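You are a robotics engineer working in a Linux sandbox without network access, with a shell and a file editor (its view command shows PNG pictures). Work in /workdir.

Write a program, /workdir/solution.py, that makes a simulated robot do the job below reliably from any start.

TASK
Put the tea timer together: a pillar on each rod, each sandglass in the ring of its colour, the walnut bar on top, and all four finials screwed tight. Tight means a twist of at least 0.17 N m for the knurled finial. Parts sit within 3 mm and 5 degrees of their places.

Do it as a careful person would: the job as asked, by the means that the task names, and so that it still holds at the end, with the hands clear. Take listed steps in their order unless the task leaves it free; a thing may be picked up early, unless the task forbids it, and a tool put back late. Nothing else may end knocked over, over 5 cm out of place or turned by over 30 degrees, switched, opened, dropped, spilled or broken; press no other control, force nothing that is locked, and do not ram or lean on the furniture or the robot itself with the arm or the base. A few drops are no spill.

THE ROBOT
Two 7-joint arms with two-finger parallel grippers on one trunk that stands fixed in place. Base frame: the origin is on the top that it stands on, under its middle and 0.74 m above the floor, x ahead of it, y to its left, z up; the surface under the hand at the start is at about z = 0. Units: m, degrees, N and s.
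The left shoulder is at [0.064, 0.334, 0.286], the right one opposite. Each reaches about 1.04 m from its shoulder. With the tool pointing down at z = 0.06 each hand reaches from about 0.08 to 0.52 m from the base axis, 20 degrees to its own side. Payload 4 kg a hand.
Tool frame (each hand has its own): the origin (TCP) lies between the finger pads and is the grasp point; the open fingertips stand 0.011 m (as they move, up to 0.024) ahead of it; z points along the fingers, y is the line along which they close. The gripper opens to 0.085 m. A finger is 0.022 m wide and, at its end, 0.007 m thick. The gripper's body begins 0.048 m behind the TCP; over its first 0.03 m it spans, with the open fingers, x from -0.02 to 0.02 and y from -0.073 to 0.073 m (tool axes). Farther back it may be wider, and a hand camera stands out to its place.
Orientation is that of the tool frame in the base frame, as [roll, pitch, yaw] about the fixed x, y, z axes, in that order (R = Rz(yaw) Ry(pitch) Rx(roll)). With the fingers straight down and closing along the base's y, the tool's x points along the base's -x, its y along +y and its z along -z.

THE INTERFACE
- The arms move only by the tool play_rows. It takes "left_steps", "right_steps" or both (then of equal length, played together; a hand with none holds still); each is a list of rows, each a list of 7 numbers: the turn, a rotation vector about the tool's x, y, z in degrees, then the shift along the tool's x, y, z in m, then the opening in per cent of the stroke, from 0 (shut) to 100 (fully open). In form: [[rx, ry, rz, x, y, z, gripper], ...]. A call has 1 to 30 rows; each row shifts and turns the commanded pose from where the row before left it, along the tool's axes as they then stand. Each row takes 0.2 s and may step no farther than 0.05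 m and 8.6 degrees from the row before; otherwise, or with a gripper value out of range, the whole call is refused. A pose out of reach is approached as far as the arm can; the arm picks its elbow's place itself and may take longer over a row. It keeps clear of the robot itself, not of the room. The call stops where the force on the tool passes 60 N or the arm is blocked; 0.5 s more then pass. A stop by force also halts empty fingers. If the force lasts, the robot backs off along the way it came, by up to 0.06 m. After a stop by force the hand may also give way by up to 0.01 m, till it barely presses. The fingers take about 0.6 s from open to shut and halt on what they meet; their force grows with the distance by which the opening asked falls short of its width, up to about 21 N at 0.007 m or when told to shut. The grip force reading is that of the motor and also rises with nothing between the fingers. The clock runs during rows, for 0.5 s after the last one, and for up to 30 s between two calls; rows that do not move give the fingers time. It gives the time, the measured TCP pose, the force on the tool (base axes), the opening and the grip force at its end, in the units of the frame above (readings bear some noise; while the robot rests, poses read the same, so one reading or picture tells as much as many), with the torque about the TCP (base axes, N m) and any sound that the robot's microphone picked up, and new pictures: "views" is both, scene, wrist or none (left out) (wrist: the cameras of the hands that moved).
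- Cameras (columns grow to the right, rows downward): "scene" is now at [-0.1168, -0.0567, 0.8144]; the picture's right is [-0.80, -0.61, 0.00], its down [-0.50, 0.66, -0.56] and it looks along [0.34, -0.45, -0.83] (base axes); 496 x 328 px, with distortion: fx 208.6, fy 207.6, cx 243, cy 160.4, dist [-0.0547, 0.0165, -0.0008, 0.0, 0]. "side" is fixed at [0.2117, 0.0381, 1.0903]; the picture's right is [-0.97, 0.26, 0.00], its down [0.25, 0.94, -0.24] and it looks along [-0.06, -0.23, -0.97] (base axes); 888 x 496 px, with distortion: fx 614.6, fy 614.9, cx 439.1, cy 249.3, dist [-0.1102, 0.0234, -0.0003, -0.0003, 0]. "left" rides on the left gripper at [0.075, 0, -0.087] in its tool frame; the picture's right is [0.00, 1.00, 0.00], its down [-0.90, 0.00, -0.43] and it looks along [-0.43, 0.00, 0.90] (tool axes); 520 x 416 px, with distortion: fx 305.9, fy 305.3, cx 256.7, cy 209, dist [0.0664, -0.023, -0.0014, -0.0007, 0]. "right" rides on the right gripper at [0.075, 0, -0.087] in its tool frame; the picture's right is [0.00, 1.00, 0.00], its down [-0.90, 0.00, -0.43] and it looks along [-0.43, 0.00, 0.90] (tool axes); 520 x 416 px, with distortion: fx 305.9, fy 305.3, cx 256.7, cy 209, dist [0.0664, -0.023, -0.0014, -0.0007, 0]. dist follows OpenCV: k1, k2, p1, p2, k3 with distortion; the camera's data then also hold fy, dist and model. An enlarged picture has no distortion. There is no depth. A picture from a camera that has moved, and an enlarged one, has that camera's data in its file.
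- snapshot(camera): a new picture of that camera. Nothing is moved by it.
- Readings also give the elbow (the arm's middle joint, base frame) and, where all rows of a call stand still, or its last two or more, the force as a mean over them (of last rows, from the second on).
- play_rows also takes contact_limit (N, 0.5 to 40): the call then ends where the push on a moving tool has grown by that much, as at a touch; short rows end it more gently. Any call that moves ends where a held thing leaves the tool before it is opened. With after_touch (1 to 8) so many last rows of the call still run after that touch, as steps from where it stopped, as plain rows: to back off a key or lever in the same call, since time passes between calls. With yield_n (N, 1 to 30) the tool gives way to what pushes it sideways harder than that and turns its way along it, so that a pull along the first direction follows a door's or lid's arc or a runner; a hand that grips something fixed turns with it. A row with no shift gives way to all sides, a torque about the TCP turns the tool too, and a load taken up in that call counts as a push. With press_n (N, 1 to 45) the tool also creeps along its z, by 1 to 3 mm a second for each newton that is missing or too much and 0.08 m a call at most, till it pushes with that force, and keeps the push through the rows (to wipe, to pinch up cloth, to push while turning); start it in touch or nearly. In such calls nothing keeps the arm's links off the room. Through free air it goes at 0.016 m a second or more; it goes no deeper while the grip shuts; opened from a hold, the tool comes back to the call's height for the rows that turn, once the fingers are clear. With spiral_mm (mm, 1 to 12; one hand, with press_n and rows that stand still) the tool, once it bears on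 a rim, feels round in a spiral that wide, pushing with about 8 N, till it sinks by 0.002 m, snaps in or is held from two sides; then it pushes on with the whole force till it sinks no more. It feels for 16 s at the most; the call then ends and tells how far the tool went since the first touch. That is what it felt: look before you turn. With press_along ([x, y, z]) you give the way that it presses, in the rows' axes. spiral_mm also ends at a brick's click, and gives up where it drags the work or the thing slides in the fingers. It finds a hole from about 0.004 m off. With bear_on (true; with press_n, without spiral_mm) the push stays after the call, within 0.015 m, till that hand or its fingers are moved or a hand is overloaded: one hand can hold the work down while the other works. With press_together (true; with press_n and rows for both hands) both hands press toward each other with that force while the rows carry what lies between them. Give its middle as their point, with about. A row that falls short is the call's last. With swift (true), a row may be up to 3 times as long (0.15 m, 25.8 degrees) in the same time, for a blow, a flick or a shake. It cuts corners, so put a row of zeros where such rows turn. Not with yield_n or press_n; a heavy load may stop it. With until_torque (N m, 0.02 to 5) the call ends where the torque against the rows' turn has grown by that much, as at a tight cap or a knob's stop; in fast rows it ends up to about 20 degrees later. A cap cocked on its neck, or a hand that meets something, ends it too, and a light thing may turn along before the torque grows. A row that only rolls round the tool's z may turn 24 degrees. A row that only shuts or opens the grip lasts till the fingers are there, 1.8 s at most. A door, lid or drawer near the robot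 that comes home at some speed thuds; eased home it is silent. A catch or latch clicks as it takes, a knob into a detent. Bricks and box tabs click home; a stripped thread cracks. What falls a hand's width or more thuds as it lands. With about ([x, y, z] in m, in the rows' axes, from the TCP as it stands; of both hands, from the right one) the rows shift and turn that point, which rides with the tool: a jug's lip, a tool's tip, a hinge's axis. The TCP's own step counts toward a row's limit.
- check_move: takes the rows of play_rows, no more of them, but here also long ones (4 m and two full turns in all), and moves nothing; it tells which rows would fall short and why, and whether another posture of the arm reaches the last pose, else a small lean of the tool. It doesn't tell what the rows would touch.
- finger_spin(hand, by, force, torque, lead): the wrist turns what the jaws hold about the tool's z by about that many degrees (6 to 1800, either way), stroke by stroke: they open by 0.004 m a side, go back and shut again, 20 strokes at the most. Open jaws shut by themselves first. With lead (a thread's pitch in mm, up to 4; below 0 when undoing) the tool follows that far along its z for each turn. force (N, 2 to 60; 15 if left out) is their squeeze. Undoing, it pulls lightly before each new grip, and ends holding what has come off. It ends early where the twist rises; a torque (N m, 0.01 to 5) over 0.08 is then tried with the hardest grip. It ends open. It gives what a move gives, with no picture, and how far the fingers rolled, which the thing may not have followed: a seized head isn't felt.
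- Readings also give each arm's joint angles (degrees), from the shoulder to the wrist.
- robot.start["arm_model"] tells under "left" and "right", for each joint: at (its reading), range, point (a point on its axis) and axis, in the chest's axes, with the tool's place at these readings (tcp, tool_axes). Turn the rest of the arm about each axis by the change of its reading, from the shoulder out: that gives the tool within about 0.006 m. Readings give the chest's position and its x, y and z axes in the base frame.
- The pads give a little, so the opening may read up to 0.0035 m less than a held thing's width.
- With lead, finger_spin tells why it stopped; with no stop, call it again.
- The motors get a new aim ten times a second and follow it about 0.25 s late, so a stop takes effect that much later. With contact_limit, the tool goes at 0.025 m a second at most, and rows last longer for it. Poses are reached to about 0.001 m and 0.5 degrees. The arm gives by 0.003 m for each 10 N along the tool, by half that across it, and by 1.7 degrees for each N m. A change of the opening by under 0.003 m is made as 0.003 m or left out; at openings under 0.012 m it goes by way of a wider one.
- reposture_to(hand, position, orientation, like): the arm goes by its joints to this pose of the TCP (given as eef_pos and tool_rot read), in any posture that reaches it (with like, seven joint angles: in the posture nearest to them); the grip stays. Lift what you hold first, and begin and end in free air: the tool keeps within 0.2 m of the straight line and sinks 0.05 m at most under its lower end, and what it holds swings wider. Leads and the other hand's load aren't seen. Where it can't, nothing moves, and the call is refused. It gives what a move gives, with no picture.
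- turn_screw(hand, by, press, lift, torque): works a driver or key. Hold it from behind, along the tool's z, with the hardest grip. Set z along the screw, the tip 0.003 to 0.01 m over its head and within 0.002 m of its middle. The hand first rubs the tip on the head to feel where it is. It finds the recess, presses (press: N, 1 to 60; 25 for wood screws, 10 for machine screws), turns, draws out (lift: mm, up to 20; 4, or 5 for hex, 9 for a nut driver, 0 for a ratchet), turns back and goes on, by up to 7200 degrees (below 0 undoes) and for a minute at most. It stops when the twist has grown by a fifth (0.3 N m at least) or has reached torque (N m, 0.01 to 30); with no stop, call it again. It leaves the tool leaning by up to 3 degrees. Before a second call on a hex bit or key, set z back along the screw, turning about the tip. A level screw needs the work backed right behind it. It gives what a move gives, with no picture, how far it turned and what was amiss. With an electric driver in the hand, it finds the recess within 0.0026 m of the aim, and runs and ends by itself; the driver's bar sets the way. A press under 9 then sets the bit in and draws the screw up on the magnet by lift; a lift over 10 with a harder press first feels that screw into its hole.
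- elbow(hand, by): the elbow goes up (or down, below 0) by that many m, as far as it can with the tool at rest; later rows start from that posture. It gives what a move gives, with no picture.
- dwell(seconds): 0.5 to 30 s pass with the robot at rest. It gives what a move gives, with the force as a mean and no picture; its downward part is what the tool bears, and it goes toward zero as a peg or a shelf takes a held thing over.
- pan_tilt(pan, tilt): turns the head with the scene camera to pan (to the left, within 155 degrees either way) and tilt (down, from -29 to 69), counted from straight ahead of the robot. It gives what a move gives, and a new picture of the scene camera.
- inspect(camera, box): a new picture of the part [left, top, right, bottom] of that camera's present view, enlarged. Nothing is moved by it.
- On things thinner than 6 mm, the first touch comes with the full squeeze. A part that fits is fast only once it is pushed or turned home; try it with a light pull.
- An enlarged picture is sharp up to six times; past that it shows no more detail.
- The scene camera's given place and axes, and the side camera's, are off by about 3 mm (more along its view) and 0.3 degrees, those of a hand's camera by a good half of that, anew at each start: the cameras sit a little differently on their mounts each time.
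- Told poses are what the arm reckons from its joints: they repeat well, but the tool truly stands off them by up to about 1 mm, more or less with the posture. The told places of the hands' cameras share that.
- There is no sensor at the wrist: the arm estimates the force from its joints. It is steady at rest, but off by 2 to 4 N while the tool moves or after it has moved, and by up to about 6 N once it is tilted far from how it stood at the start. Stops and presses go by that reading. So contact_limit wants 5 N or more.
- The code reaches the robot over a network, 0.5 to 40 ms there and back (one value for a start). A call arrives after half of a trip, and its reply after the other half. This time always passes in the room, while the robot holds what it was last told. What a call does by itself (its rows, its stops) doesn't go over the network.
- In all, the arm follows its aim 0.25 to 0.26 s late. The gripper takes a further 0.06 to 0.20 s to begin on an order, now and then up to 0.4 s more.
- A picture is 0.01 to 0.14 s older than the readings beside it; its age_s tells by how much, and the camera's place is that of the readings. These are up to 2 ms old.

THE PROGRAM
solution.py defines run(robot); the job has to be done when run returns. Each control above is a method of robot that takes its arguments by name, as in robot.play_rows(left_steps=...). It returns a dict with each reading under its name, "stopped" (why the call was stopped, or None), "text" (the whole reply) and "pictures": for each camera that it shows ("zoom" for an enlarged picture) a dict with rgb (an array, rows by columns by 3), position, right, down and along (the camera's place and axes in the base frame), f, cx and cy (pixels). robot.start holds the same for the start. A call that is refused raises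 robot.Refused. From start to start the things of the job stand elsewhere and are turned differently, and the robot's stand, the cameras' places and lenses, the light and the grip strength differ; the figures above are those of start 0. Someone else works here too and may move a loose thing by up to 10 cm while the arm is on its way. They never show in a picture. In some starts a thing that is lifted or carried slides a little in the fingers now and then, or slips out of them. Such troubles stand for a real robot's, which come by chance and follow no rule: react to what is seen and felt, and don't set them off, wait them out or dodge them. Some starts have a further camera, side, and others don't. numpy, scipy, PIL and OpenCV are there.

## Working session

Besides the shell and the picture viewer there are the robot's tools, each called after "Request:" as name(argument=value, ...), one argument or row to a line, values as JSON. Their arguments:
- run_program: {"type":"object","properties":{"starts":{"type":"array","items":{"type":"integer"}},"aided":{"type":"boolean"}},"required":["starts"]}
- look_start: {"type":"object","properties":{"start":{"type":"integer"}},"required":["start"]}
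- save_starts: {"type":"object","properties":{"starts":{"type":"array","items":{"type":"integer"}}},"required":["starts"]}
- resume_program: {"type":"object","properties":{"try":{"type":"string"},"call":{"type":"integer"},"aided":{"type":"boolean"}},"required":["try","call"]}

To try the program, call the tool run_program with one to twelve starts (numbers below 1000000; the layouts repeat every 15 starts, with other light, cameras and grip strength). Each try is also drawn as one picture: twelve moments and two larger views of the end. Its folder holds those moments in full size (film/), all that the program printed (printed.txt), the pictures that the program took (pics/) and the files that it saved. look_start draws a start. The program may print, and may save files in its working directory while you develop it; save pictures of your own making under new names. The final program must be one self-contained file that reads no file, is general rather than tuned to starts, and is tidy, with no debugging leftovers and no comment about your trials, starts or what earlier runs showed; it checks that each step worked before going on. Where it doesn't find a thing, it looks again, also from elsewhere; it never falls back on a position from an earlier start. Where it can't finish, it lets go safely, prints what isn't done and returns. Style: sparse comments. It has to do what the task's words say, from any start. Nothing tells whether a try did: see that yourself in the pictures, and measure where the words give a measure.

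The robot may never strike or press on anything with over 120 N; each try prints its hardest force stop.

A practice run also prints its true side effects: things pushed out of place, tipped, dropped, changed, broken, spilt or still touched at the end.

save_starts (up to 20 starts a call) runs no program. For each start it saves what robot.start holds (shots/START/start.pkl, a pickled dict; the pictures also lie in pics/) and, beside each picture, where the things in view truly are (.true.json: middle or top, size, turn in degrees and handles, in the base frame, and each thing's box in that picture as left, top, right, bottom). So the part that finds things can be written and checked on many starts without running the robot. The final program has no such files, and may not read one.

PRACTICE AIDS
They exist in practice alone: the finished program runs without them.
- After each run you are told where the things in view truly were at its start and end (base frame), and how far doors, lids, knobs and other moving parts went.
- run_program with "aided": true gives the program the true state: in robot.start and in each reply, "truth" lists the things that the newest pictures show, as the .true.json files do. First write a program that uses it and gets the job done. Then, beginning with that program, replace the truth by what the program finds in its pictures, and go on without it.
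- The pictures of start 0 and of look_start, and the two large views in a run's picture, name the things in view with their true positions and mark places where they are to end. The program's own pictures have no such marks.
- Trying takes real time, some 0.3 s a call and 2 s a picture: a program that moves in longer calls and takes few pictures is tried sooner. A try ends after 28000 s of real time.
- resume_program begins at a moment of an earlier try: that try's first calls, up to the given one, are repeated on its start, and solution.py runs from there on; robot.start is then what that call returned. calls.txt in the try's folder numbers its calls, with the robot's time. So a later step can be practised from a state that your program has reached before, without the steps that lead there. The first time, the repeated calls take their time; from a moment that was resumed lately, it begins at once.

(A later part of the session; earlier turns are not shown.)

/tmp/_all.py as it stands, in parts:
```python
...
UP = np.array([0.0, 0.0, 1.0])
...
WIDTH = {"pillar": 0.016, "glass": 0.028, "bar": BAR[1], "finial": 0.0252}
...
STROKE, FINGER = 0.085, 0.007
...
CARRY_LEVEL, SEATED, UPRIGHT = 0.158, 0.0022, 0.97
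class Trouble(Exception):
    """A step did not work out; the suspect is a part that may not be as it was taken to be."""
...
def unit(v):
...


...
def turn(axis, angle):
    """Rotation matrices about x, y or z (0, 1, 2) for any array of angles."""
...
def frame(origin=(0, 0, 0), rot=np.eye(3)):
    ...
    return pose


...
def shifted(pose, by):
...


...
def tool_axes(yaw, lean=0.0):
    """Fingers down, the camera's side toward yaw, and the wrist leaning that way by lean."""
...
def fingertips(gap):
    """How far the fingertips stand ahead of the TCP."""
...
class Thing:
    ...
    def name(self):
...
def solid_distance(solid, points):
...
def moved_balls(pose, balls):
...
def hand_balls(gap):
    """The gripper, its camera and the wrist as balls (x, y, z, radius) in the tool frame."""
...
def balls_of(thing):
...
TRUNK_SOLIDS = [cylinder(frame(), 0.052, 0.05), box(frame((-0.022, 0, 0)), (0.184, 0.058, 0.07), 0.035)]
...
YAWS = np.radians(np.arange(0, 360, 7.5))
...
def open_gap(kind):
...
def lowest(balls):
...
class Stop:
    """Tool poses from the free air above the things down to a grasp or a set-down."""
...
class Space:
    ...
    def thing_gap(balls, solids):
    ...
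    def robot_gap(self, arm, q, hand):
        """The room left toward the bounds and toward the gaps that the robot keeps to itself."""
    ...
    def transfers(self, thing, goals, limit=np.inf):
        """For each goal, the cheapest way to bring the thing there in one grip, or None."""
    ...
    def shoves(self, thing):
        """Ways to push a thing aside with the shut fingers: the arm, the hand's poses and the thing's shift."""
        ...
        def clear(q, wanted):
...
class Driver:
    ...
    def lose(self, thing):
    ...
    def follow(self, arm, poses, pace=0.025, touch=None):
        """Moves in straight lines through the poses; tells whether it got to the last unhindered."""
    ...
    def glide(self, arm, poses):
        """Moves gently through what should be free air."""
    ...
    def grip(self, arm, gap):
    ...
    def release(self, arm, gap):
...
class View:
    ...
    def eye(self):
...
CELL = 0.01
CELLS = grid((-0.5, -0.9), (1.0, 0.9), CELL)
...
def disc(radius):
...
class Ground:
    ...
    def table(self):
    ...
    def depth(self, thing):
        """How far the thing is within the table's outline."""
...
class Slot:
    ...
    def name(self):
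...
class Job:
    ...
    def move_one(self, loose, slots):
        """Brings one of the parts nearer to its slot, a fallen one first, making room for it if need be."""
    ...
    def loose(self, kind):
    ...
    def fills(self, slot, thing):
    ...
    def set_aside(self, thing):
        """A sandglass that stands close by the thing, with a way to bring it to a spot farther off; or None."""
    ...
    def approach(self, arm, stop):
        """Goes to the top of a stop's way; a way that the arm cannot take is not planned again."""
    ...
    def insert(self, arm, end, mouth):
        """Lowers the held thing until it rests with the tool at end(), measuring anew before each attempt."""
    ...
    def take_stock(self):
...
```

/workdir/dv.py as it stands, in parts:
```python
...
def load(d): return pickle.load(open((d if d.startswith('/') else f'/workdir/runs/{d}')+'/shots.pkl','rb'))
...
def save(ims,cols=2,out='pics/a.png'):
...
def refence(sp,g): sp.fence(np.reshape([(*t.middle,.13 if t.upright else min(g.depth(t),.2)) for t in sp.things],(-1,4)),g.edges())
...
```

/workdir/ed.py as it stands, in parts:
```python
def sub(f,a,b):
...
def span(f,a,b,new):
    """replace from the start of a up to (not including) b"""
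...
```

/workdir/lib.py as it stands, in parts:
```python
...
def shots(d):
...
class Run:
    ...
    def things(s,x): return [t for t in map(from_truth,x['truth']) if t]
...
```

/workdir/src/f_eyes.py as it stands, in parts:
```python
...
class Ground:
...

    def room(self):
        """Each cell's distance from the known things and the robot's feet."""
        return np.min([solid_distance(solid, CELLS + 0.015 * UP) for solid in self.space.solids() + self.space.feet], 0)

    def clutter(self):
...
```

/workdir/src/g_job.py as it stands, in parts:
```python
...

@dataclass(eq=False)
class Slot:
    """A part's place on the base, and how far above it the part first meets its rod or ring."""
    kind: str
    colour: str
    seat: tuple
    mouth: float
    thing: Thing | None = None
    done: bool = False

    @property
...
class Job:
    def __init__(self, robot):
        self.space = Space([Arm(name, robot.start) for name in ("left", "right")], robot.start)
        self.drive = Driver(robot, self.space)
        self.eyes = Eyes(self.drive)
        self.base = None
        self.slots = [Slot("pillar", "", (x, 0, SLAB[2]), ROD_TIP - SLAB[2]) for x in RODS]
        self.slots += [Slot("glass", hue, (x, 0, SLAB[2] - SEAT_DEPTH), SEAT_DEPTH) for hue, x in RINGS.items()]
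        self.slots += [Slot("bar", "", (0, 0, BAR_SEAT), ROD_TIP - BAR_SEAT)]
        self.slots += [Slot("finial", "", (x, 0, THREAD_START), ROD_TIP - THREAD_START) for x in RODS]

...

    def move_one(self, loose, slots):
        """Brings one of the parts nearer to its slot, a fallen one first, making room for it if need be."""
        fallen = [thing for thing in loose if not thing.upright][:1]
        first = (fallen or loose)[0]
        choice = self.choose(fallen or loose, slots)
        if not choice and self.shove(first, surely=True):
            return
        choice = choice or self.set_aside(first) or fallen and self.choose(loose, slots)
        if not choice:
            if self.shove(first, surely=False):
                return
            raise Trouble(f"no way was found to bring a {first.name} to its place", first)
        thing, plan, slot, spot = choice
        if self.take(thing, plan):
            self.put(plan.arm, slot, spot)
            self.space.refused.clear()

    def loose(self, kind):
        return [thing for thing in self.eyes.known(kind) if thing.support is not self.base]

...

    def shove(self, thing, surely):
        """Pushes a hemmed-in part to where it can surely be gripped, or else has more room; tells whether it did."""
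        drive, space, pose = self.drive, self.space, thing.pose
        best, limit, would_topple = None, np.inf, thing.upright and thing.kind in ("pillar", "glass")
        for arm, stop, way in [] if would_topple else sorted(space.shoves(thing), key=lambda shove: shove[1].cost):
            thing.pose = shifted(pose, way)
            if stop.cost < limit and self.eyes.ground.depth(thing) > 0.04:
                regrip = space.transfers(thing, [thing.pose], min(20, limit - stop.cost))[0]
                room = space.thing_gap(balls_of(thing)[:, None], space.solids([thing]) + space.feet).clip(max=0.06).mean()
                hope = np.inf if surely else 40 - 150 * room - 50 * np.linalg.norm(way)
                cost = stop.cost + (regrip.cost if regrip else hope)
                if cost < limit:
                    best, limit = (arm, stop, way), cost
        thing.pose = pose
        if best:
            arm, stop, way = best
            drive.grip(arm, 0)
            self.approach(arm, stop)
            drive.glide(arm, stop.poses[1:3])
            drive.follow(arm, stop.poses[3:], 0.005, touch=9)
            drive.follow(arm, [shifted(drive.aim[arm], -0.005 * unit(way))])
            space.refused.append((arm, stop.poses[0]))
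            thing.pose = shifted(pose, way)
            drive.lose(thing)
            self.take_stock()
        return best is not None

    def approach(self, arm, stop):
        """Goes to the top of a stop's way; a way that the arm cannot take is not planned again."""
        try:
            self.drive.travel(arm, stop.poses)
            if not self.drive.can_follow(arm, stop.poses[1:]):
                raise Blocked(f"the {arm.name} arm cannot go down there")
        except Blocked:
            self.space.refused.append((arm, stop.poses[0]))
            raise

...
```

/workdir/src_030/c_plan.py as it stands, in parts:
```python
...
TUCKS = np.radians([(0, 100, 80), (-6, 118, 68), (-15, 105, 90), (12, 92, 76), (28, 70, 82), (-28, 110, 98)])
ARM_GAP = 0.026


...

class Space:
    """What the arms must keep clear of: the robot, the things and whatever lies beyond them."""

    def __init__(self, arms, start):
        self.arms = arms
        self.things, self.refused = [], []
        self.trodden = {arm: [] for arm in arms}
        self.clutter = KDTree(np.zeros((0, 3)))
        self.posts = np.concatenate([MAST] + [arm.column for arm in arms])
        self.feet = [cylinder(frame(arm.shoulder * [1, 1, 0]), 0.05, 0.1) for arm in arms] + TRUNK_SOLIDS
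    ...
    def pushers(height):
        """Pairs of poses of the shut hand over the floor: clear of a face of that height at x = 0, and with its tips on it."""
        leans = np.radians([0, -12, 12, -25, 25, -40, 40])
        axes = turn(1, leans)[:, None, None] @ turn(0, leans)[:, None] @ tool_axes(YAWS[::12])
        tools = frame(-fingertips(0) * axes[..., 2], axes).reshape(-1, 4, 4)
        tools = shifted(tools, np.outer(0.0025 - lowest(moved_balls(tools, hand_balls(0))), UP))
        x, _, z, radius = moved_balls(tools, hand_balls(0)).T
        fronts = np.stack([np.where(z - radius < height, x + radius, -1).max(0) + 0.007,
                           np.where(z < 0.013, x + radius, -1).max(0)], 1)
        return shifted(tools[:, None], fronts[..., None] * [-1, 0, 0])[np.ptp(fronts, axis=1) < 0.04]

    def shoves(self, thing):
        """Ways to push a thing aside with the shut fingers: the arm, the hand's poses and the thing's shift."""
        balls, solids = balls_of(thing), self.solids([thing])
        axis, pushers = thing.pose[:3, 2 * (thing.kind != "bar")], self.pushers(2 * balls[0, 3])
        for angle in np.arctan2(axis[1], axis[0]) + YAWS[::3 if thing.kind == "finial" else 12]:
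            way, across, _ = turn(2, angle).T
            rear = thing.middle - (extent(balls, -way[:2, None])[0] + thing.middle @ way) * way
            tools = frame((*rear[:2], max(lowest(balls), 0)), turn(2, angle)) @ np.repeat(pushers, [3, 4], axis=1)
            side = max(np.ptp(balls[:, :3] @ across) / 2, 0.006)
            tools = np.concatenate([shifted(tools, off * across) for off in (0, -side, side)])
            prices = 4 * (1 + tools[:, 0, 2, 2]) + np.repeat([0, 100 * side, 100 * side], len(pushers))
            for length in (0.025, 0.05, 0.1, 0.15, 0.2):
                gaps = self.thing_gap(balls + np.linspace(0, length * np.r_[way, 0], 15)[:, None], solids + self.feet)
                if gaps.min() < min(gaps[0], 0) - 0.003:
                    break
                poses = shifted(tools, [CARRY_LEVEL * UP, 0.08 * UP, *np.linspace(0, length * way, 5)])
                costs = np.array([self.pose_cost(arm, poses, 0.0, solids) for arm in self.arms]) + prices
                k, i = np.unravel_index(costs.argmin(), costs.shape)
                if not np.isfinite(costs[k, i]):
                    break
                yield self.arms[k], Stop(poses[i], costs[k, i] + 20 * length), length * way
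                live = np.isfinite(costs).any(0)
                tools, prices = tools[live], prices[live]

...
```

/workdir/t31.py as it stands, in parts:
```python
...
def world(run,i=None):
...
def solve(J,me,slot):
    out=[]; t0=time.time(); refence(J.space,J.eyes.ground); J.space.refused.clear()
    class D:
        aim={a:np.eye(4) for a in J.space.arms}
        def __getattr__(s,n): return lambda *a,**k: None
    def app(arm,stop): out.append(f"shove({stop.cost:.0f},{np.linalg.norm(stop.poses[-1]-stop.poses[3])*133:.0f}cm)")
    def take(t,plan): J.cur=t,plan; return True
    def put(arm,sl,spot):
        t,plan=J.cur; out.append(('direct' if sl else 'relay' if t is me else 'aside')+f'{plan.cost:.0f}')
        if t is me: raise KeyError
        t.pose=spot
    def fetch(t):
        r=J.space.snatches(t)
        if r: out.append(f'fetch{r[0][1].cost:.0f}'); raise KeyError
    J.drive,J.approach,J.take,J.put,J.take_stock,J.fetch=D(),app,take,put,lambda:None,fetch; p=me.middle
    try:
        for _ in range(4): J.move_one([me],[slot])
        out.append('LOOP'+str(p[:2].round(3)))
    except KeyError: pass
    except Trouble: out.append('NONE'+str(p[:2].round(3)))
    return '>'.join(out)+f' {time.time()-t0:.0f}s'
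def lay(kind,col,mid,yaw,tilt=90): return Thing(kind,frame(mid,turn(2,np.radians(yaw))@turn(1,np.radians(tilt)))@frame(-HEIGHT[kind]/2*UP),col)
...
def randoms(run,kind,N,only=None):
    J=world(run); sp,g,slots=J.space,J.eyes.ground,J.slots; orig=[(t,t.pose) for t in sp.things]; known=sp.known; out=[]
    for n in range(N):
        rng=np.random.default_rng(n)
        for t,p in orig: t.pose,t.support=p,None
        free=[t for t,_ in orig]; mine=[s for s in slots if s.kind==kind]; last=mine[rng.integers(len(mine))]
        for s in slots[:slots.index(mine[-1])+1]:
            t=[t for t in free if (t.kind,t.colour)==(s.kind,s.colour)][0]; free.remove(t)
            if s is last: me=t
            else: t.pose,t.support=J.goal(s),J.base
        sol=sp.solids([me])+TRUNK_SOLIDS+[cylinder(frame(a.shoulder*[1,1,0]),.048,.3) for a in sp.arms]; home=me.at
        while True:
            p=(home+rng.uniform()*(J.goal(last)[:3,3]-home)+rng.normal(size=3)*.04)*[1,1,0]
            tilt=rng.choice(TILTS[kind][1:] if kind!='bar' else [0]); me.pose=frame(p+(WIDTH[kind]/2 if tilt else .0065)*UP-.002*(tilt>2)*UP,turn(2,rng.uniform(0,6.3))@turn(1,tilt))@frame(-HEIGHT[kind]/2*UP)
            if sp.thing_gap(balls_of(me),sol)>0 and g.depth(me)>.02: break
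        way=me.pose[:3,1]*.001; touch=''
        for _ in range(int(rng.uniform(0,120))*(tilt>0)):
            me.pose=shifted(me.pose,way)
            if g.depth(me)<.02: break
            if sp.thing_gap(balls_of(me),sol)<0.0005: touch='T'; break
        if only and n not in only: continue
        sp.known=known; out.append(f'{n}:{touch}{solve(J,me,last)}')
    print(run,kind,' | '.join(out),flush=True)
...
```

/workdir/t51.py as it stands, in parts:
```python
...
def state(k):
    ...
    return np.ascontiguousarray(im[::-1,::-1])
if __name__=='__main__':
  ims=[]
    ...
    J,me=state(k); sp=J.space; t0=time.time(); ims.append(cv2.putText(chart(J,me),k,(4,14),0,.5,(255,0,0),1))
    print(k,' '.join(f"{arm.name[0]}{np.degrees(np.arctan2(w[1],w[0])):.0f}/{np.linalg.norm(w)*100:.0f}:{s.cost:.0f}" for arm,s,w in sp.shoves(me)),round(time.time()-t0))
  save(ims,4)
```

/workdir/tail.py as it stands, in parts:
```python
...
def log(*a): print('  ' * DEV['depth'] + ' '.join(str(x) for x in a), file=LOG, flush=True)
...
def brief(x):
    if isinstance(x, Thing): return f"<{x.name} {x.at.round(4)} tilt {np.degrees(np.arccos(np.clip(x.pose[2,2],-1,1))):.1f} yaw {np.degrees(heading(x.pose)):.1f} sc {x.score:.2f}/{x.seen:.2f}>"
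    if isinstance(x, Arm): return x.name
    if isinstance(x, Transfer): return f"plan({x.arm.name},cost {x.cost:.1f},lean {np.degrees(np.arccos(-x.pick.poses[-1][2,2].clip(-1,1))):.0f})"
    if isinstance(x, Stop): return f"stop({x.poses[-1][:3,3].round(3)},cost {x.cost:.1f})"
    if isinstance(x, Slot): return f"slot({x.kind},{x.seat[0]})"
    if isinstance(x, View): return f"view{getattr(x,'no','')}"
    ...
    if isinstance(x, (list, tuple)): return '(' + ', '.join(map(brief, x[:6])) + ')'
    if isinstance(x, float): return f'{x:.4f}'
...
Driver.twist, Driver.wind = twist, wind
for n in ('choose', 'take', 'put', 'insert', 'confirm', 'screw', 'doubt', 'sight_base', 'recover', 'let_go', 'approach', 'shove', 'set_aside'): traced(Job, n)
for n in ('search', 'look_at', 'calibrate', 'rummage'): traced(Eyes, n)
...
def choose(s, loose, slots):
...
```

View /workdir/pics/a.png

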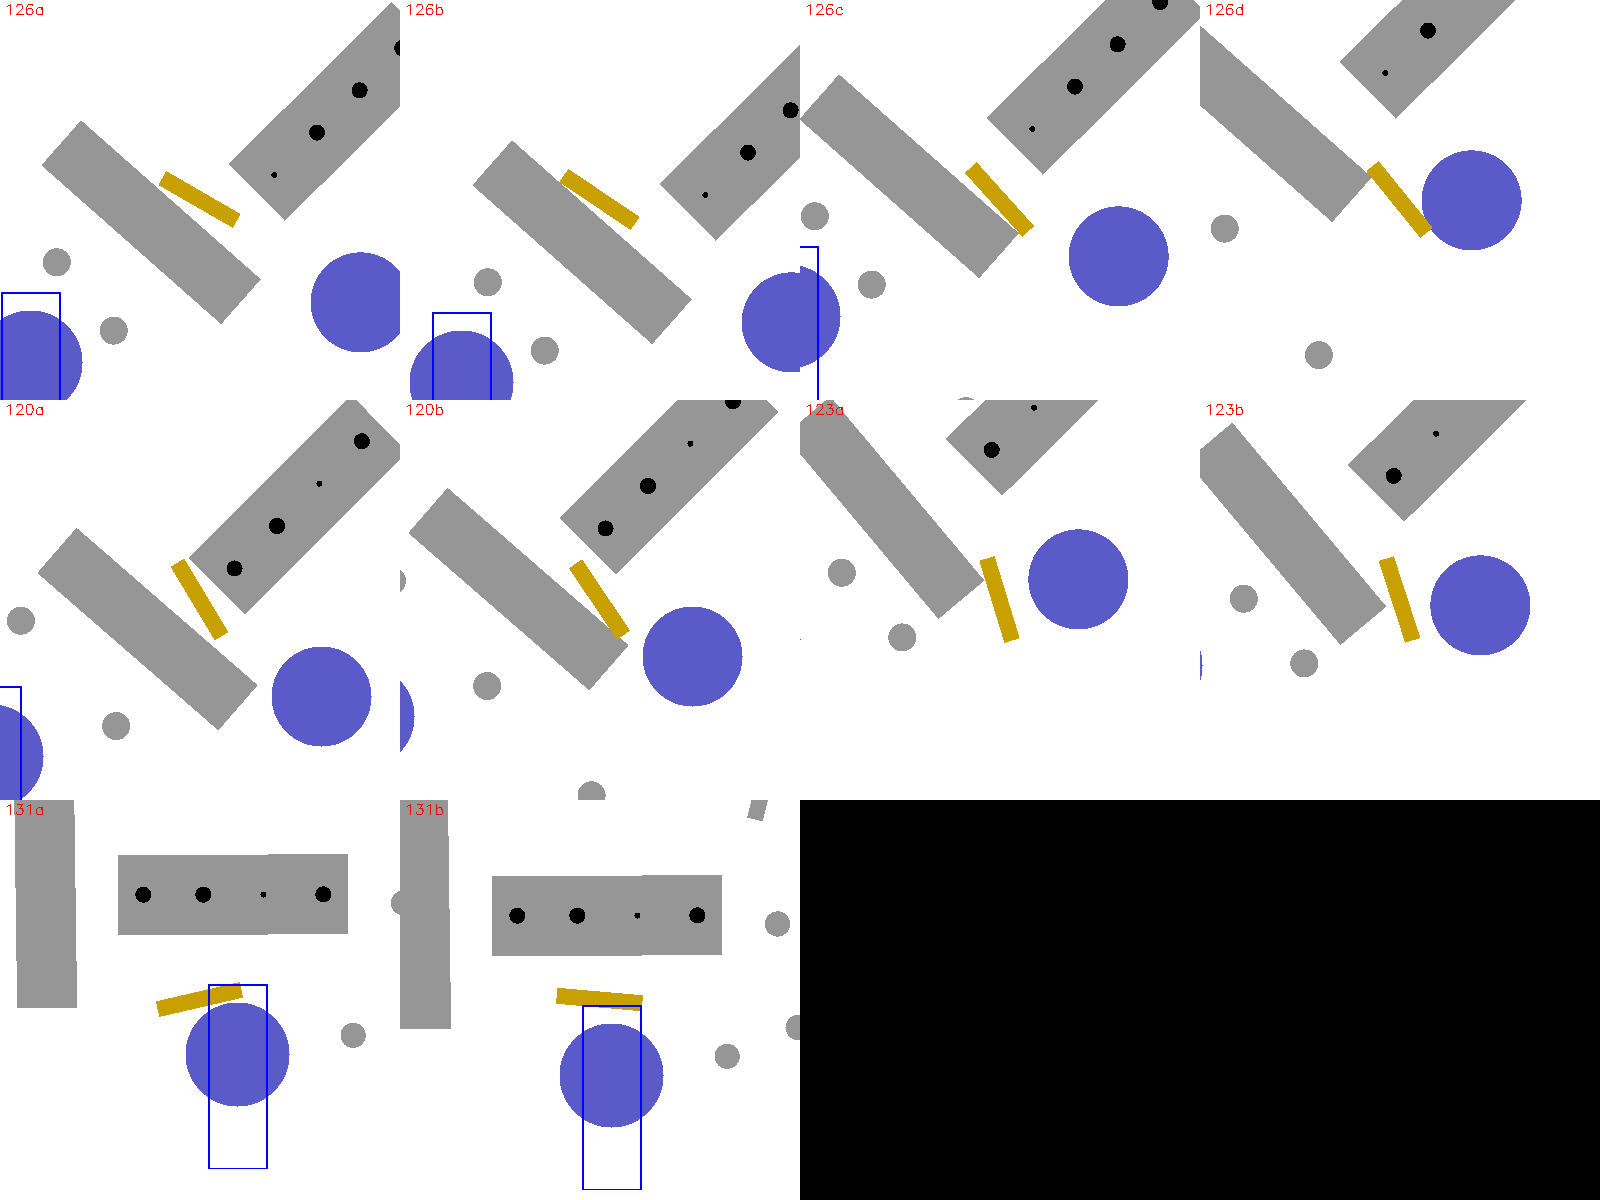

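```bash
cd /workdir && cp -r src src_031 && cat ed.py && grep -n "open_gap" src/*.py | cut -c1-170; export OMP_NUM_THREADS=1 OPENBLAS_NUM_THREADS=1
(timeout 570 python t31.py 031_start120 pillar 40 > /tmp/a.txt 2>&1 &  timeout 570 python t31.py 031_start131 pillar 40 > /tmp/b.txt 2>&1; wait); cat /tmp/a.txt /tmp/b.txt | tr '|' '\n' | grep "NONE\|LOOP\|shove\|Error" | tr '\n' '|'
```

```text
def sub(f,a,b):
    f='/workdir/'+(f if '/' in f or f.endswith('.py') else {'a':'src/a_base.py','b':'src/b_arm.py','c':'src/c_plan.py','d':'src/d_drive.py','e':'src/e_sight.py','f':'src/f_eyes.py','g':'src/g_job.py'}[f])
    s=open(f).read(); assert s.count(a)==1,(f,a,s.count(a)); open(f,'w').write(s.replace(a,b))
def span(f,a,b,new):
    """replace from the start of a up to (not including) b"""
    f='/workdir/'+(f if '/' in f or f.endswith('.py') else {'a':'src/a_base.py','b':'src/b_arm.py','c':'src/c_plan.py','d':'src/d_drive.py','e':'src/e_sight.py','f':'src/f_eyes.py','g':'src/g_job.py'}[f])
    s=open(f).read(); assert s.count(a)==1,(f,a,s.count(a)); i=s.index(a); j=s.index(b,i+1) if b else len(s); open(f,'w').write(s[:i]+new+s[j:])
src/c_plan.py:12:def open_gap(kind):
src/c_plan.py:149:        gap, load = open_gap(thing.kind), balls_of(thing)
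src/c_plan.py:177:        cant = (WIDTH[kind] / 2 - 0.0055) / (open_gap(kind) / 2 + FINGER)
src/c_plan.py:188:        lift = floor + 0.0018 + abs(tool[2, 1]) * (open_gap(kind) / 2 + FINGER) - corners[:, 2].min()
src/c_plan.py:210:        lifts = np.clip(0.001 - lowest(moved_balls(tools, hand_balls(open_gap(thing.kind)))), 0, 0.004)
src/c_plan.py:274:        costs = self.pose_cost(arm, shifted(tools[:, None], [0.05 * UP, -0.005 * UP]), open_gap("finial"), solids)
src/d_drive.py:149:        self.grip(arm, open_gap("finial"))
src/g_job.py:203:        drive.grip(arm, open_gap(thing.kind))
src/g_job.py:290:        drive.release(arm, open_gap(thing.kind))
src/g_job.py:362:        drive.grip(arm, open_gap("finial"))
 4:Tshove(4,5cm)>relay5 20s | 9:Tshove(8,10cm)>direct3 13s | 10:shove(4,10cm)>direct3 12s | 11:TNONE[ 0.115 -0.26 ] 3s | 14:TNONE[ 0.113 -0.271] 4s | 21:TNONE[ 0.147 -0.206] 4s | 24:TNONE[ 0.182 -0.318] 7s | 29:Tshove(20,2cm)>NONE[ 0.116 -0.34 ] 13s | 30:Tshove(16,2cm)>direct6 12s | 35:Tshove(6,2cm)>shove(5,2cm)>shove(4,2cm)>NONE[ 0.154 -0.189] 31s | 36:NONE[ 0.113 -0.274] 4s | 37:TNONE[ 0.108 -0.3  ] 5s |031_start131 pillar 0:Tshove(5,2cm)>shove(9,15cm)>relay4 39s | 1:Tshove(4,2cm)>relay7 13s | 2:TNONE[ 0.062 -0.001] 8s | 8:Tshove(31,2cm)>NONE[0.067 0.26 ] 10s | 10:shove(3,2cm)>relay4 12s | 12:Tshove(4,2cm)>shove(5,2cm)>shove(5,2cm)>shove(5,2cm)>LOOP[0.039 0.051] 48s | 16:Tshove(4,2cm)>shove(5,2cm)>shove(6,2cm)>aside0>LOOP[0.155 0.147] 37s | 22:TNONE[0.071 0.019] 5s | 23:Tshove(10,2cm)>shove(4,2cm)>NONE[0.135 0.144] 17s | 26:Tshove(5,2cm)>relay5 16s | 28:Tshove(5,2cm)>relay6 18s | 29:Tshove(9,5cm)>relay3 21s | 31:NONE[0.108 0.141] 7s |
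```

```bash
cd /workdir && cat > /tmp/e1.py <<'E'
import sys; sys.path.insert(0,'/workdir')
from ed import *
sub('c','''def open_gap(kind):
    return WIDTH[kind] + (0.018 if kind == "bar" else 0.012)
''','''def open_gap(kind, pose=np.eye(4)):
    return WIDTH[kind] + (0.018 if kind == "bar" else 0.012 if pose[2, 2] > UPRIGHT else 0.007)
''')
sub('c','gap, load = open_gap(thing.kind), balls_of(thing)','gap, load = open_gap(thing.kind, thing.pose), balls_of(thing)')
sub('c','/ (open_gap(kind) / 2 + FINGER)\n','/ (open_gap(kind, pose) / 2 + FINGER)\n')
sub('c','* (open_gap(kind) / 2 + FINGER)','* (open_gap(kind, spin) / 2 + FINGER)')
sub('c','hand_balls(open_gap(thing.kind))','hand_balls(open_gap(thing.kind, goal))')
sub('g','drive.grip(arm, open_gap(thing.kind))','drive.grip(arm, open_gap(thing.kind, thing.pose))')
sub('g','drive.release(arm, open_gap(thing.kind))','drive.release(arm, open_gap(thing.kind, thing.pose))')
sub('c','''class Space:
''','''@dataclass
class Shove:
    arm: Arm
    stop: Stop
    way: np.ndarray
    frees: bool = False


class Space:
''')
sub('c','''        leans = np.radians([0, -12, 12, -25, 25, -40, 40])
        axes = turn(1, leans)[:, None, None] @ turn(0, leans)[:, None] @ tool_axes(YAWS[::12])
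        tools = frame(-fingertips(0) * axes[..., 2], axes).reshape(-1, 4, 4)
''','''        leans = np.radians([0, -12, 12, -25, 25, -40, 40, -55, 55])
        axes = turn(1, leans)[:, None, None] @ turn(0, leans[:-2])[:, None] @ tool_axes(YAWS[::12])
        tools = frame(-fingertips(0) * axes[..., 2], axes)[axes[..., 2, 2] < -0.5]
''')
span('c','    def shoves(self, thing):','            for length in','''    def shoves(self, thing):
        """Ways to push a thing aside with the shut fingers."""
        balls, solids = balls_of(thing), self.solids([thing])
        axis, pushers = thing.pose[:3, 2 * (thing.kind != "bar")], self.pushers(2 * balls[0, 3])
        for angle in np.arctan2(axis[1], axis[0]) + (YAWS[::3] if thing.kind == "finial" else PUSH_ANGLES):
            way, across, _ = turn(2, angle).T
            hindmost = balls[balls[:, :3] @ way < (balls[:, :3] @ way).min() + 0.001, :3]
            rear, side = hindmost.mean(0) - balls[0, 3] * way, max(np.ptp(hindmost @ across) / 2, 0.006)
            tools = frame((*rear[:2], max(lowest(balls), 0)), turn(2, angle)) @ np.repeat(pushers, [3, 4], axis=1)
            tools = np.concatenate([shifted(tools, off * across) for off in (0, -side, side)])
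            prices = 4 * (1 + tools[:, 0, 2, 2]) + np.repeat([0, 100 * side, 100 * side], len(pushers))
''')
sub('c','yield self.arms[k], Stop(poses[i], costs[k, i] + 20 * length), length * way','yield Shove(self.arms[k], Stop(poses[i], costs[k, i] + 20 * length), length * way)')
sub('c','ARM_GAP = 0.026\n','PUSH_ANGLES = np.radians([end + off for end in (0, 180) for off in (0, -12, 12, -25, 25, 90)])\nARM_GAP = 0.026\n')
sub('f','''    def room(self):
        """Each cell's distance from the known things and the robot's feet."""
        return np.min([solid_distance(solid, CELLS + 0.015 * UP) for solid in self.space.solids() + self.space.feet], 0)
''','''    def room(self, without=()):
        """Each cell's distance from the known things and the robot's feet."""
        solids = self.space.solids(without) + self.space.feet
        return np.min([solid_distance(solid, CELLS + 0.015 * UP) for solid in solids], 0)

    def way_out(self, thing):
        """A function that tells how far the thing has to be pushed from given points to the open table."""
        room, steps = self.room([thing]), np.zeros(self.votes.shape)
        reached = ndimage.binary_erosion(self.table(), disc(0.06)) & (room > 0.04) & (self.room(self.space.things) > 0.09)
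        for _ in range(40):
            steps += ~reached
            reached = ndimage.binary_dilation(reached, mask=room > 0)
        return lambda points: CELL * ndimage.map_coordinates(steps, (points - CELLS[0, 0]).T[:2] / CELL, order=0).mean()
''')
span('g','    def move_one(self, loose, slots):','    def loose(self, kind):','''    def move_one(self, loose, slots):
        """Brings one of the parts nearer to its slot, a fallen one first, making room for it if need be."""
        fallen = [thing for thing in loose if not thing.upright][:1]
        first = (fallen or loose)[0]
        choice = self.choose(fallen or loose, slots)
        shove = None if choice else self.best_shove(first)
        if not (choice or shove and shove.frees):
            choice = self.set_aside(first) or fallen and self.choose(loose, slots)
        if choice:
            thing, plan, slot, spot = choice
            if self.take(thing, plan):
                self.put(plan.arm, slot, spot)
                self.space.refused, self.shoved_from = [], []
        elif shove:
            self.push(first, shove)
        else:
            raise Trouble(f"no way was found to bring a {first.name} to its place", first)

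''')
span('g','    def shove(self, thing, surely):','    def approach(self, arm, stop):','''    def best_shove(self, thing):
        """A push that lets a hemmed-in part be gripped, or else brings it nearer to the open table; or None."""
        if thing.upright and thing.kind in ("pillar", "glass"):
            return None
        space, ground, pose = self.space, self.eyes.ground, thing.pose
        best, limit, way_out = None, np.inf, ground.way_out(thing)
        for shove in sorted(space.shoves(thing), key=lambda shove: shove.stop.cost):
            thing.pose = shifted(pose, shove.way)
            if shove.stop.cost < limit and ground.depth(thing) > 0.04:
                regrip = space.transfers(thing, [thing.pose], min(20, limit - shove.stop.cost))[0]
                repeats = sum(np.linalg.norm(thing.middle - middle) < 0.015 for middle in self.shoved_from)
                cost = shove.stop.cost + 80 * repeats + (regrip.cost if regrip else 40 + 700 * way_out(balls_of(thing)[:, :3]))
                if cost < limit:
                    best, limit = replace(shove, frees=regrip is not None), cost
        thing.pose = pose
        return best

    def push(self, thing, shove):
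        """Pushes a part with the shut fingers, then looks where it went."""
        drive, arm, poses = self.drive, shove.arm, shove.stop.poses
        drive.grip(arm, 0)
        self.approach(arm, shove.stop)
        self.space.refused.append((arm, poses[0]))
        self.shoved_from.append(thing.middle)
        thing.pose = shifted(thing.pose, shove.way)
        drive.lose(thing)
        drive.glide(arm, poses[1:3])
        drive.follow(arm, poses[3:], 0.005, touch=9)
        drive.follow(arm, [shifted(drive.aim[arm], -0.005 * unit(shove.way))])
        self.take_stock()

''')
sub('g','        self.base = None\n','        self.base, self.shoved_from = None, []\n')
sub('tail.py',"'approach', 'shove', 'set_aside')","'approach', 'push', 'best_shove', 'set_aside')")
sub('tail.py',"    if isinstance(x, Slot):","    if isinstance(x, Shove): return f'shove({x.arm.name},{x.way[:2].round(3)},cost {x.stop.cost:.1f},{x.frees})'\n    if isinstance(x, Slot):")
sub('ev.py','> shove','< best_shove')
sub('t31.py',"J.space.refused.clear()\n","J.space.refused.clear(); J.shoved_from=[]\n")
sub('t31.py',"range(4): J.move_one","range(6): J.move_one")
sub('t31.py',"out.append(f'{n}:{touch}{solve(J,me,last)}')","print(f'{n}:{touch}{solve(J,me,last)}',end=' | ',flush=True)")
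sub('t51.py',"""' '.join(f"{arm.name[0]}{np.degrees(np.arctan2(w[1],w[0])):.0f}/{np.linalg.norm(w)*100:.0f}:{s.cost:.0f}" for arm,s,w in sp.shoves(me)),round(time.time()-t0))""","""solve(J,me,[s for s in J.slots if not any(J.fills(s,t) for t in sp.things)][0]),flush=True)""")
E
python /tmp/e1.py; export OMP_NUM_THREADS=1 OPENBLAS_NUM_THREADS=1
(timeout 570 python t51.py 126a 126b 126c 126d 120a > /tmp/a.txt 2>&1 &  timeout 570 python t51.py 120b 123a 123b 131a 131b > /tmp/b.txt 2>&1; wait); cat /tmp/a.txt /tmp/b.txt
```

```text
126a shove(4,15cm)>relay2 29s
126b shove(4,10cm)>relay3 26s
126c shove(3,2cm)>shove(4,2cm)>NONE[ 0.117 -0.211] 31s
126d shove(9,2cm)>NONE[ 0.061 -0.258] 16s
120a shove(3,2cm)>shove(2,2cm)>shove(2,2cm)>NONE[ 0.157 -0.208] 29s
120b shove(2,2cm)>NONE[ 0.117 -0.237] 13s
123a shove(19,5cm)>relay11 22s
123b shove(20,2cm)>relay11 19s
131a shove(9,2cm)>relay3 26s
131b shove(8,5cm)>relay4 24s
```

```bash
cd /workdir && cat > t52.py <<'E'
from t51 import *
for k in sys.argv[1:]:
    J,me=state(k); sp=J.space; wo=J.eyes.ground.way_out(me); B=balls_of(me)
    print(k,round(wo(B[:,:3]),3),' '.join(f"{s.arm.name[0]}{np.degrees(np.arctan2(s.way[1],s.way[0])):.0f}/{np.linalg.norm(s.way)*100:.0f}:{s.stop.cost:.0f}>{wo(B[:,:3]+s.way):.3f}" for s in sp.shoves(me)))
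    solids=sp.solids([me]); pc=sp.pose_cost
    def spy(arm,poses,gap,sol):
        c=pc(arm,poses,gap,sol); w=(poses[0,-1]-poses[0,2])[:3,3]
        if np.linalg.norm(w)<.03:
            hand=hand_balls(gap); tg=sp.thing_gap(moved_balls(poses,hand),sol+TRUNK_SOLIDS).min(-1); q,sl=arm.solve(poses); ok=tg>.001; sl=sl.min(-1)>.02
            rg=sp.robot_gap(arm,q[ok&sl],hand).min(-1) if (ok&sl).any() else [np.nan]
            print('  ',arm.name,round(np.degrees(np.arctan2(w[1],w[0]))),'n',len(c),'things ok',ok.sum(),round(tg.max(),4),'reach',sl.sum(),'both',(ok&sl).sum(),'robot',np.max(rg).round(4),'cost',c.min().round(1))
        return c
    sp.pose_cost=spy; list(sp.shoves(me))
E
python t52.py 126c 120a 120b
```

```text
126c 0.137 l-138/2:3>0.140 r-138/5:4>0.138 l-126/2:3>0.148 l-126/5:4>0.148 r-113/2:5>0.150
120a 0.11 r-149/2:3>0.143 l-137/2:3>0.147 r-137/5:4>0.172 l-124/2:4>0.147
120b 0.172 l-134/2:2>0.173 l-121/2:5>0.182
```

```bash
cd /workdir && sed -i 's/w=(poses\[0,-1\]-poses\[0,2\])/w=(poses[0,-1]-poses[0,3])/; s/norm(w)<.03:/norm(w)<.02 and w[0]>0:/' t52.py && python t52.py 126c 120a 120b
```

```text
126c 0.137 l-138/2:3>0.140 r-138/5:4>0.138 l-126/2:3>0.148 l-126/5:4>0.148 r-113/2:5>0.150
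   left 42 n 624 things ok 61 0.0092 reach 380 both 13 robot -0.034 cost inf
   right 42 n 624 things ok 61 0.0092 reach 111 both 0 robot nan cost inf
   left 30 n 624 things ok 66 0.0086 reach 370 both 13 robot -0.0432 cost inf
   right 30 n 624 things ok 66 0.0086 reach 109 both 0 robot nan cost inf
   left 54 n 624 things ok 48 0.0085 reach 375 both 10 robot -0.0457 cost inf
   right 54 n 624 things ok 48 0.0085 reach 117 both 0 robot nan cost inf
   left 17 n 624 things ok 58 0.0075 reach 380 both 5 robot -0.0751 cost inf
   right 17 n 624 things ok 58 0.0075 reach 121 both 0 robot nan cost inf
   left -48 n 624 things ok 0 -0.0109 reach 447 both 0 robot nan cost inf
   right -48 n 624 things ok 0 -0.0109 reach 200 both 0 robot nan cost inf
120a 0.11 r-149/2:3>0.143 l-137/2:3>0.147 r-137/5:4>0.172 l-124/2:4>0.147
   left 31 n 624 things ok 6 0.0035 reach 380 both 0 robot nan cost inf
   right 31 n 624 things ok 6 0.0035 reach 141 both 0 robot nan cost inf
   left 19 n 624 things ok 0 -0.001 reach 382 both 0 robot nan cost inf
   right 19 n 624 things ok 0 -0.001 reach 143 both 0 robot nan cost inf
   left 43 n 624 things ok 32 0.008 reach 373 both 7 robot -0.0099 cost inf
   right 43 n 624 things ok 32 0.008 reach 124 both 0 robot nan cost inf
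   left 56 n 624 things ok 42 0.0086 reach 370 both 15 robot -0.0174 cost inf
   right 56 n 624 things ok 42 0.0086 reach 117 both 0 robot nan cost inf
120b 0.172 l-134/2:2>0.173 l-121/2:5>0.182
   left 34 n 624 things ok 8 0.0032 reach 355 both 0 robot nan cost inf
   right 34 n 624 things ok 8 0.0032 reach 94 both 0 robot nan cost inf
   left 22 n 624 things ok 0 0.0002 reach 360 both 0 robot nan cost inf
   right 22 n 624 things ok 0 0.0002 reach 97 both 0 robot nan cost inf
   left 46 n 624 things ok 32 0.0067 reach 327 both 1 robot -0.0707 cost inf
   right 46 n 624 things ok 32 0.0067 reach 81 both 0 robot nan cost inf
   left 9 n 624 things ok 0 -0.0017 reach 338 both 0 robot nan cost inf
   right 9 n 624 things ok 0 -0.0017 reach 107 both 0 robot nan cost inf
```

```bash
cd /workdir && sed -i 's/tool_axes(YAWS\[::12\])$/tool_axes(YAWS[::4])/' src/c_plan.py && grep -n "YAWS\[::4\]" src/c_plan.py | cut -c1-150; export OMP_NUM_THREADS=1 OPENBLAS_NUM_THREADS=1
(timeout 570 python t51.py 126c 120a 120b > /tmp/a.txt 2>&1 ; timeout 400 python t31.py 031_start120 pillar 40 11 14 21 24 29 35 36 37 >> /tmp/a.txt 2>&1 ) &  (timeout 570 python t31.py 031_start131 pillar 40 2 8 12 16 22 23 31 > /tmp/b.txt 2>&1); wait; cat /tmp/a.txt /tmp/b.txt
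```

```text
240:        axes = turn(1, leans)[:, None, None] @ turn(0, leans[:-2])[:, None] @ tool_axes(YAWS[::4])
291:        yaw, lean, reach = [values.ravel() for values in np.meshgrid(YAWS[::4], leans, reaches)]
126c shove(2,2cm)>shove(4,2cm)>shove(23,2cm)>shove(3,2cm)>NONE[ 0.117 -0.211] 70s
120a shove(3,2cm)>shove(2,2cm)>shove(2,2cm)>NONE[ 0.157 -0.208] 66s
120b shove(2,2cm)>NONE[ 0.117 -0.237] 26s
11:TNONE[ 0.115 -0.26 ] 6s | 14:TNONE[ 0.113 -0.271] 13s | 21:Tshove(6,2cm)>shove(6,2cm)>NONE[ 0.147 -0.206] 42s | 24:Tshove(7,2cm)>shove(6,2cm)>shove(17,2cm)>relay13 77s | 29:Tshove(14,2cm)>NONE[ 0.116 -0.34 ] 20s | 35:Tshove(13,15cm)>direct2 17s | 36:NONE[ 0.113 -0.274] 8s | 37:TNONE[ 0.108 -0.3  ] 6s | 031_start120 pillar 
2:Tshove(17,5cm)>shove(4,2cm)>relay3 80s | 8:Tshove(27,2cm)>shove(25,2cm)>relay14 39s | 12:Tshove(7,2cm)>relay15 44s | 16:Tshove(8,15cm)>relay3 49s | 22:Tshove(10,2cm)>NONE[0.071 0.019] 35s | 23:Tshove(7,10cm)>relay3 36s | 31:shove(6,5cm)>relay3 32s | 031_start131 pillar 
```

```bash
cd /workdir && ls runs/0[23]*/shots.pkl | sed 's/runs.//; s/.shots.pkl//' | tr '\n' ' '; cat > t53.py <<'E'
import re,glob,pickle,os
out=[]
for f in sorted(glob.glob('runs/0[123]*/log.txt')):
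    run=f.split('/')[1]; want=None; v=0
    for l in open(f):
        l=l.strip()
        if l.startswith('view'): v=int(l.split()[0][4:])
        m=re.match(r'EVENT Trouble the (.*) slipped',l)
        if m: want=m[1]
        m=re.match(r'UNEARTH (.*?) \[.*YES.*true \[(.*?)\] tilt (\S+) yaw (\S+)',l)
        if m and m[1]==want: out.append((run,v,want,eval(m[2]),float(m[3]),float(m[4]))); want=None
pickle.dump(out,open('falls.pkl','wb'))
from collections import Counter
print(Counter((o[2].split()[-1],os.path.exists(f'runs/{o[0]}/shots.pkl')) for o in out))
A=[o for o in out if o[2]=='pillar' and int(o[0].split('start')[1])%15 not in(1,8,9,11,13)]
print(len(A),[o[3][:2] for o in A if (o[3][0]-.064)**2+(o[3][1]+.334)**2<.17**2])
E
python t53.py
```

```text
023_start30 023_start31 023_start32 023_start33 023_start34 023_start35 023_start36 023_start37 023_start38 023_start39 023_start40 023_start41 024_start42 024_start43 024_start44 024_start45 024_start46 024_start47 024_start49 024_start54 026_start60 026_start61 026_start62 026_start63 026_start68 026_start69 027_start62 027_start63 027_start64 027_start68 027_start69 027_start71 028_start62 028_start65 028_start66 028_start69 028_start70 028_start73 029_start30 029_start35 029_start68 031_start120 031_start121 031_start122 031_start123 031_start124 031_start126 031_start128 031_start129 031_start131 031_start132 031_start133 031_start134 Counter({('pillar', True): 55, ('finial', True): 44, ('sandglass', True): 25, ('bar', True): 22})
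30 [(0.143, -0.195), (0.143, -0.193), (0.154, -0.205), (0.175, -0.209), (0.04, -0.251), (0.118, -0.207)]
```

```bash
cd /workdir && cat > t54.py <<'E'
from t51 import *
F=pickle.load(open('falls.pkl','rb'))
def fall(n):
    run,v,name,c,tilt,yaw=F[n]; J=world(run,v+1); sp=J.space; kind={'sandglass':'glass'}.get(name.split()[-1],name.split()[-1]); col=name.split()[0]*(kind=='glass')
    L=[t for t in sp.things if t.name==name and np.linalg.norm(t.middle-c)<.006]
    if L: me=L[0]
    else:
        me=lay(kind,col,c,yaw-90,tilt) if kind!='bar' else None; sp.things.append(me)
    me.support=None; refence(sp,J.eyes.ground)
    slots=[s for s in J.slots if (s.kind,s.colour)==(kind,col) and not any(t is not me and t.kind==kind and J.fills(s,t) for t in sp.things)]
    return J,me,slots
if __name__=='__main__':
  for n in (range(int(sys.argv[2]),len(F),2) if sys.argv[1]=='all' else map(int,sys.argv[1:])):
    try: J,me,slots=fall(n); r=solve(J,me,slots[0])
    except Exception as e: r='ERR '+repr(e)[:40]
    print(n,F[n][0],*F[n][2:],r,flush=True)
E
export OMP_NUM_THREADS=1 OPENBLAS_NUM_THREADS=1
(python t54.py all 0 > /tmp/a.txt 2>&1 & python t54.py all 1 > /tmp/b.txt 2>&1; wait); cat /tmp/a.txt /tmp/b.txt | sort -n | grep "shove\|NONE\|ERR\|LOOP"
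```

```text
Still running in the background as job /tmp/bash_jobs.1000/756f1e0d4d5a (pid 8317).
```

```bash
cd /workdir && cat > t55.py <<'E'
import re,glob,numpy as np
from collections import defaultdict
G=defaultdict(list)
for f in sorted(glob.glob('runs/0[23]*/log.txt')):
    run=f.split('/')[1]
    if run<'026': continue
    for l in open(f):
        m=re.match(r'\s*UNEARTH (.*?) \[(.*?)\] .*(YES|no) sc (\S+) .*err \[(.*?)\]',l)
        if m:
            e=np.linalg.norm([float(x) for x in m[5].split()]); k=m[1].split()[-1]; nv=m[2].count(',')+1
            if m[3]=='YES' and e>4: print('WRONG',run,k,m[2],m[4],round(e))
            if m[3]=='no' and e<4: print('MISSED',run,k,m[2],m[4],round(e))
            if m[3]=='YES' and e<=4: G[k].append(float(m[4]))
for k,v in G.items(): print(k,len(v),np.percentile(v,[0,5,15,50]).round(2))
E
python t55.py | awk '{k=$1$2$3; if (c[k]++<2) print}'
```

```text
WRONG 026_start69 pillar 28, 29, 30 0.47 25
WRONG 026_start69 finial 122, 123, 124 0.44 14
WRONG 031_start120 pillar 44, 45, 46 0.45 59
WRONG 031_start121 sandglass 215, 216, 217 0.42 5
WRONG 031_start124 finial 198, 199, 200, 201 0.49 105
WRONG 031_start126 sandglass 124, 125, 126 0.41 9
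WRONG 031_start126 sandglass 134, 135, 136 0.43 5
WRONG 031_start131 bar 247, 248, 249 0.56 60
MISSED 031_start131 sandglass 299, 300, 301 0.31 2
finial 49 [0.47 0.49 0.57 0.66]
pillar 69 [0.47 0.55 0.58 0.66]
bar 20 [0.62 0.64 0.65 0.8 ]
sandglass 27 [0.51 0.51 0.56 0.66]
```

```bash
cd /workdir && sleep 240; wc -l /tmp/a.txt /tmp/b.txt; cat /tmp/a.txt /tmp/b.txt | sort -n | grep "shove\|NONE\|ERR\|LOOP" | sed 's/_start/:/' | cut -c1-190
```

```text
   73 /tmp/a.txt
   73 /tmp/b.txt
  146 total
0 023:34 pillar (0.124, -0.156, 0.008) 90.0 -46.0 shove(12,20cm)>direct5 32s
9 024:42 finial (0.218, -0.354, 0.013) 0.0 7.0 shove(31,15cm)>direct2 29s
19 024:44 finial (0.145, -0.345, 0.011) 122.0 135.0 shove(22,5cm)>relay19 39s
25 024:45 green sandglass (0.359, 0.244, 0.014) 90.0 45.0 NONE[0.36  0.244] 14s
37 024:54 pillar (0.039, 0.038, 0.008) 90.0 -129.0 shove(11,5cm)>NONE[0.038 0.038] 35s
38 024:54 pillar (0.151, 0.031, 0.008) 90.0 94.0 shove(7,5cm)>direct2 30s
44 024:54 finial (0.015, -0.264, 0.011) 122.0 133.0 shove(14,10cm)>relay13 39s
72 031:123 pillar (0.04, -0.251, 0.008) 90.0 -73.0 shove(19,5cm)>relay12 33s
86 031:126 pillar (0.163, -0.169, 0.008) 90.0 -30.0 shove(5,15cm)>relay2 39s
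87 031:126 red sandglass (0.227, -0.344, 0.03) 112.0 122.0 NONE[ 0.227 -0.344] 18s
93 031:128 walnut bar (0.205, -0.124, 0.019) 41.0 -134.0 shove(6,20cm)>direct5 54s
105 031:129 walnut bar (0.238, -0.132, 0.007) 0.0 -99.0 shove(3,10cm)>direct0 26s
106 031:129 walnut bar (0.225, -0.134, 0.007) 0.0 -90.0 shove(3,15cm)>direct0 15s
112 031:131 pillar (0.055, 0.038, 0.008) 90.0 -167.0 shove(9,2cm)>relay3 39s
115 031:131 walnut bar (0.161, 0.004, 0.116) 0.0 -91.0 ERR AttributeError("'NoneType' object has no
120 031:132 green sandglass (0.05, -0.033, 0.014) 90.0 -18.0 shove(14,5cm)>relay5 40s
123 031:132 finial (0.397, -0.489, 0.013) 90.0 114.0 shove(6,5cm)>relay2 25s
135 031:133 finial (0.064, -0.034, 0.013) 90.0 5.0 shove(9,2cm)>NONE[ 0.064 -0.034] 76s
```

```bash
cd /workdir && cat > t56.py <<'E'
from t54 import *
ims=[]
for n in map(int,sys.argv[1:]):
    run,v=F[n][:2]; S=load(run)
    ims.append(cv2.putText(np.ascontiguousarray(np.clip(V(S[v]).rgb,0,255).astype(np.uint8)),str(n),(4,14),0,.5,(255,255,0),1))
save(ims,4)
E
python t56.py 25 37 87 135; python - <<'E'
import pickle
F=pickle.load(open('/workdir/falls.pkl','rb')); print([F[n][:2] for n in (25,37,87,135)])
E
python ev.py 031_start126 377 800 | grep -v "> rummage" | grep -A8 "INJECT red" | cut -c1-170 | head -24
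```

```text
[('024_start45', 351), ('024_start54', 20), ('031_start126', 126), ('031_start133', 387)]
458 v119 E INJECT red sandglass 0.81 [0.28 -0.33 0.27]
458 v119 E Trouble the red sandglass slipped out of the fingers
480 v126 UNEARTH red sandglass [124, 125, 126] [0.172 -0.409 0.014] YES sc 0.41 tilt 58 true [0.227, -0.344, 0.03] tilt 112 yaw 122.0 err [2. -7. 6.]
487 v129 E Trouble the yellow sandglass is not in its place
508 v136 UNEARTH yellow sandglass [134, 135, 136] [0.208 -0.412 0.014] YES sc 0.43 tilt 113 true [0.307, -0.268, 0.027] tilt 108 yaw 179.0 err [1. -3. 4.]
510 v137 C(<red sandglass [0.201 -0.372 0.011] tilt 57.8 yaw 51.7 sc 0.41/0.74>, plan(left,cost 5.9,lean 8), None, [0.426 -0.012 0.014 ]) [16.1s]
516 v138 C(<red sandglass [0.201 -0.376 0.011] tilt 57.8 yaw 54.8 sc 0.41/0.74>, plan(left,cost 6.5,lean 8), None, [0.426 -0.012 0.014 ]) [15.4s]
526 v141 E gauge red sandglass True [2.6 0.1 -3.5] [-0. 0. 0.]
531 v142 E gauge red sandglass True [3.2 0.2 -3.3] [0. -0. -0.]
```

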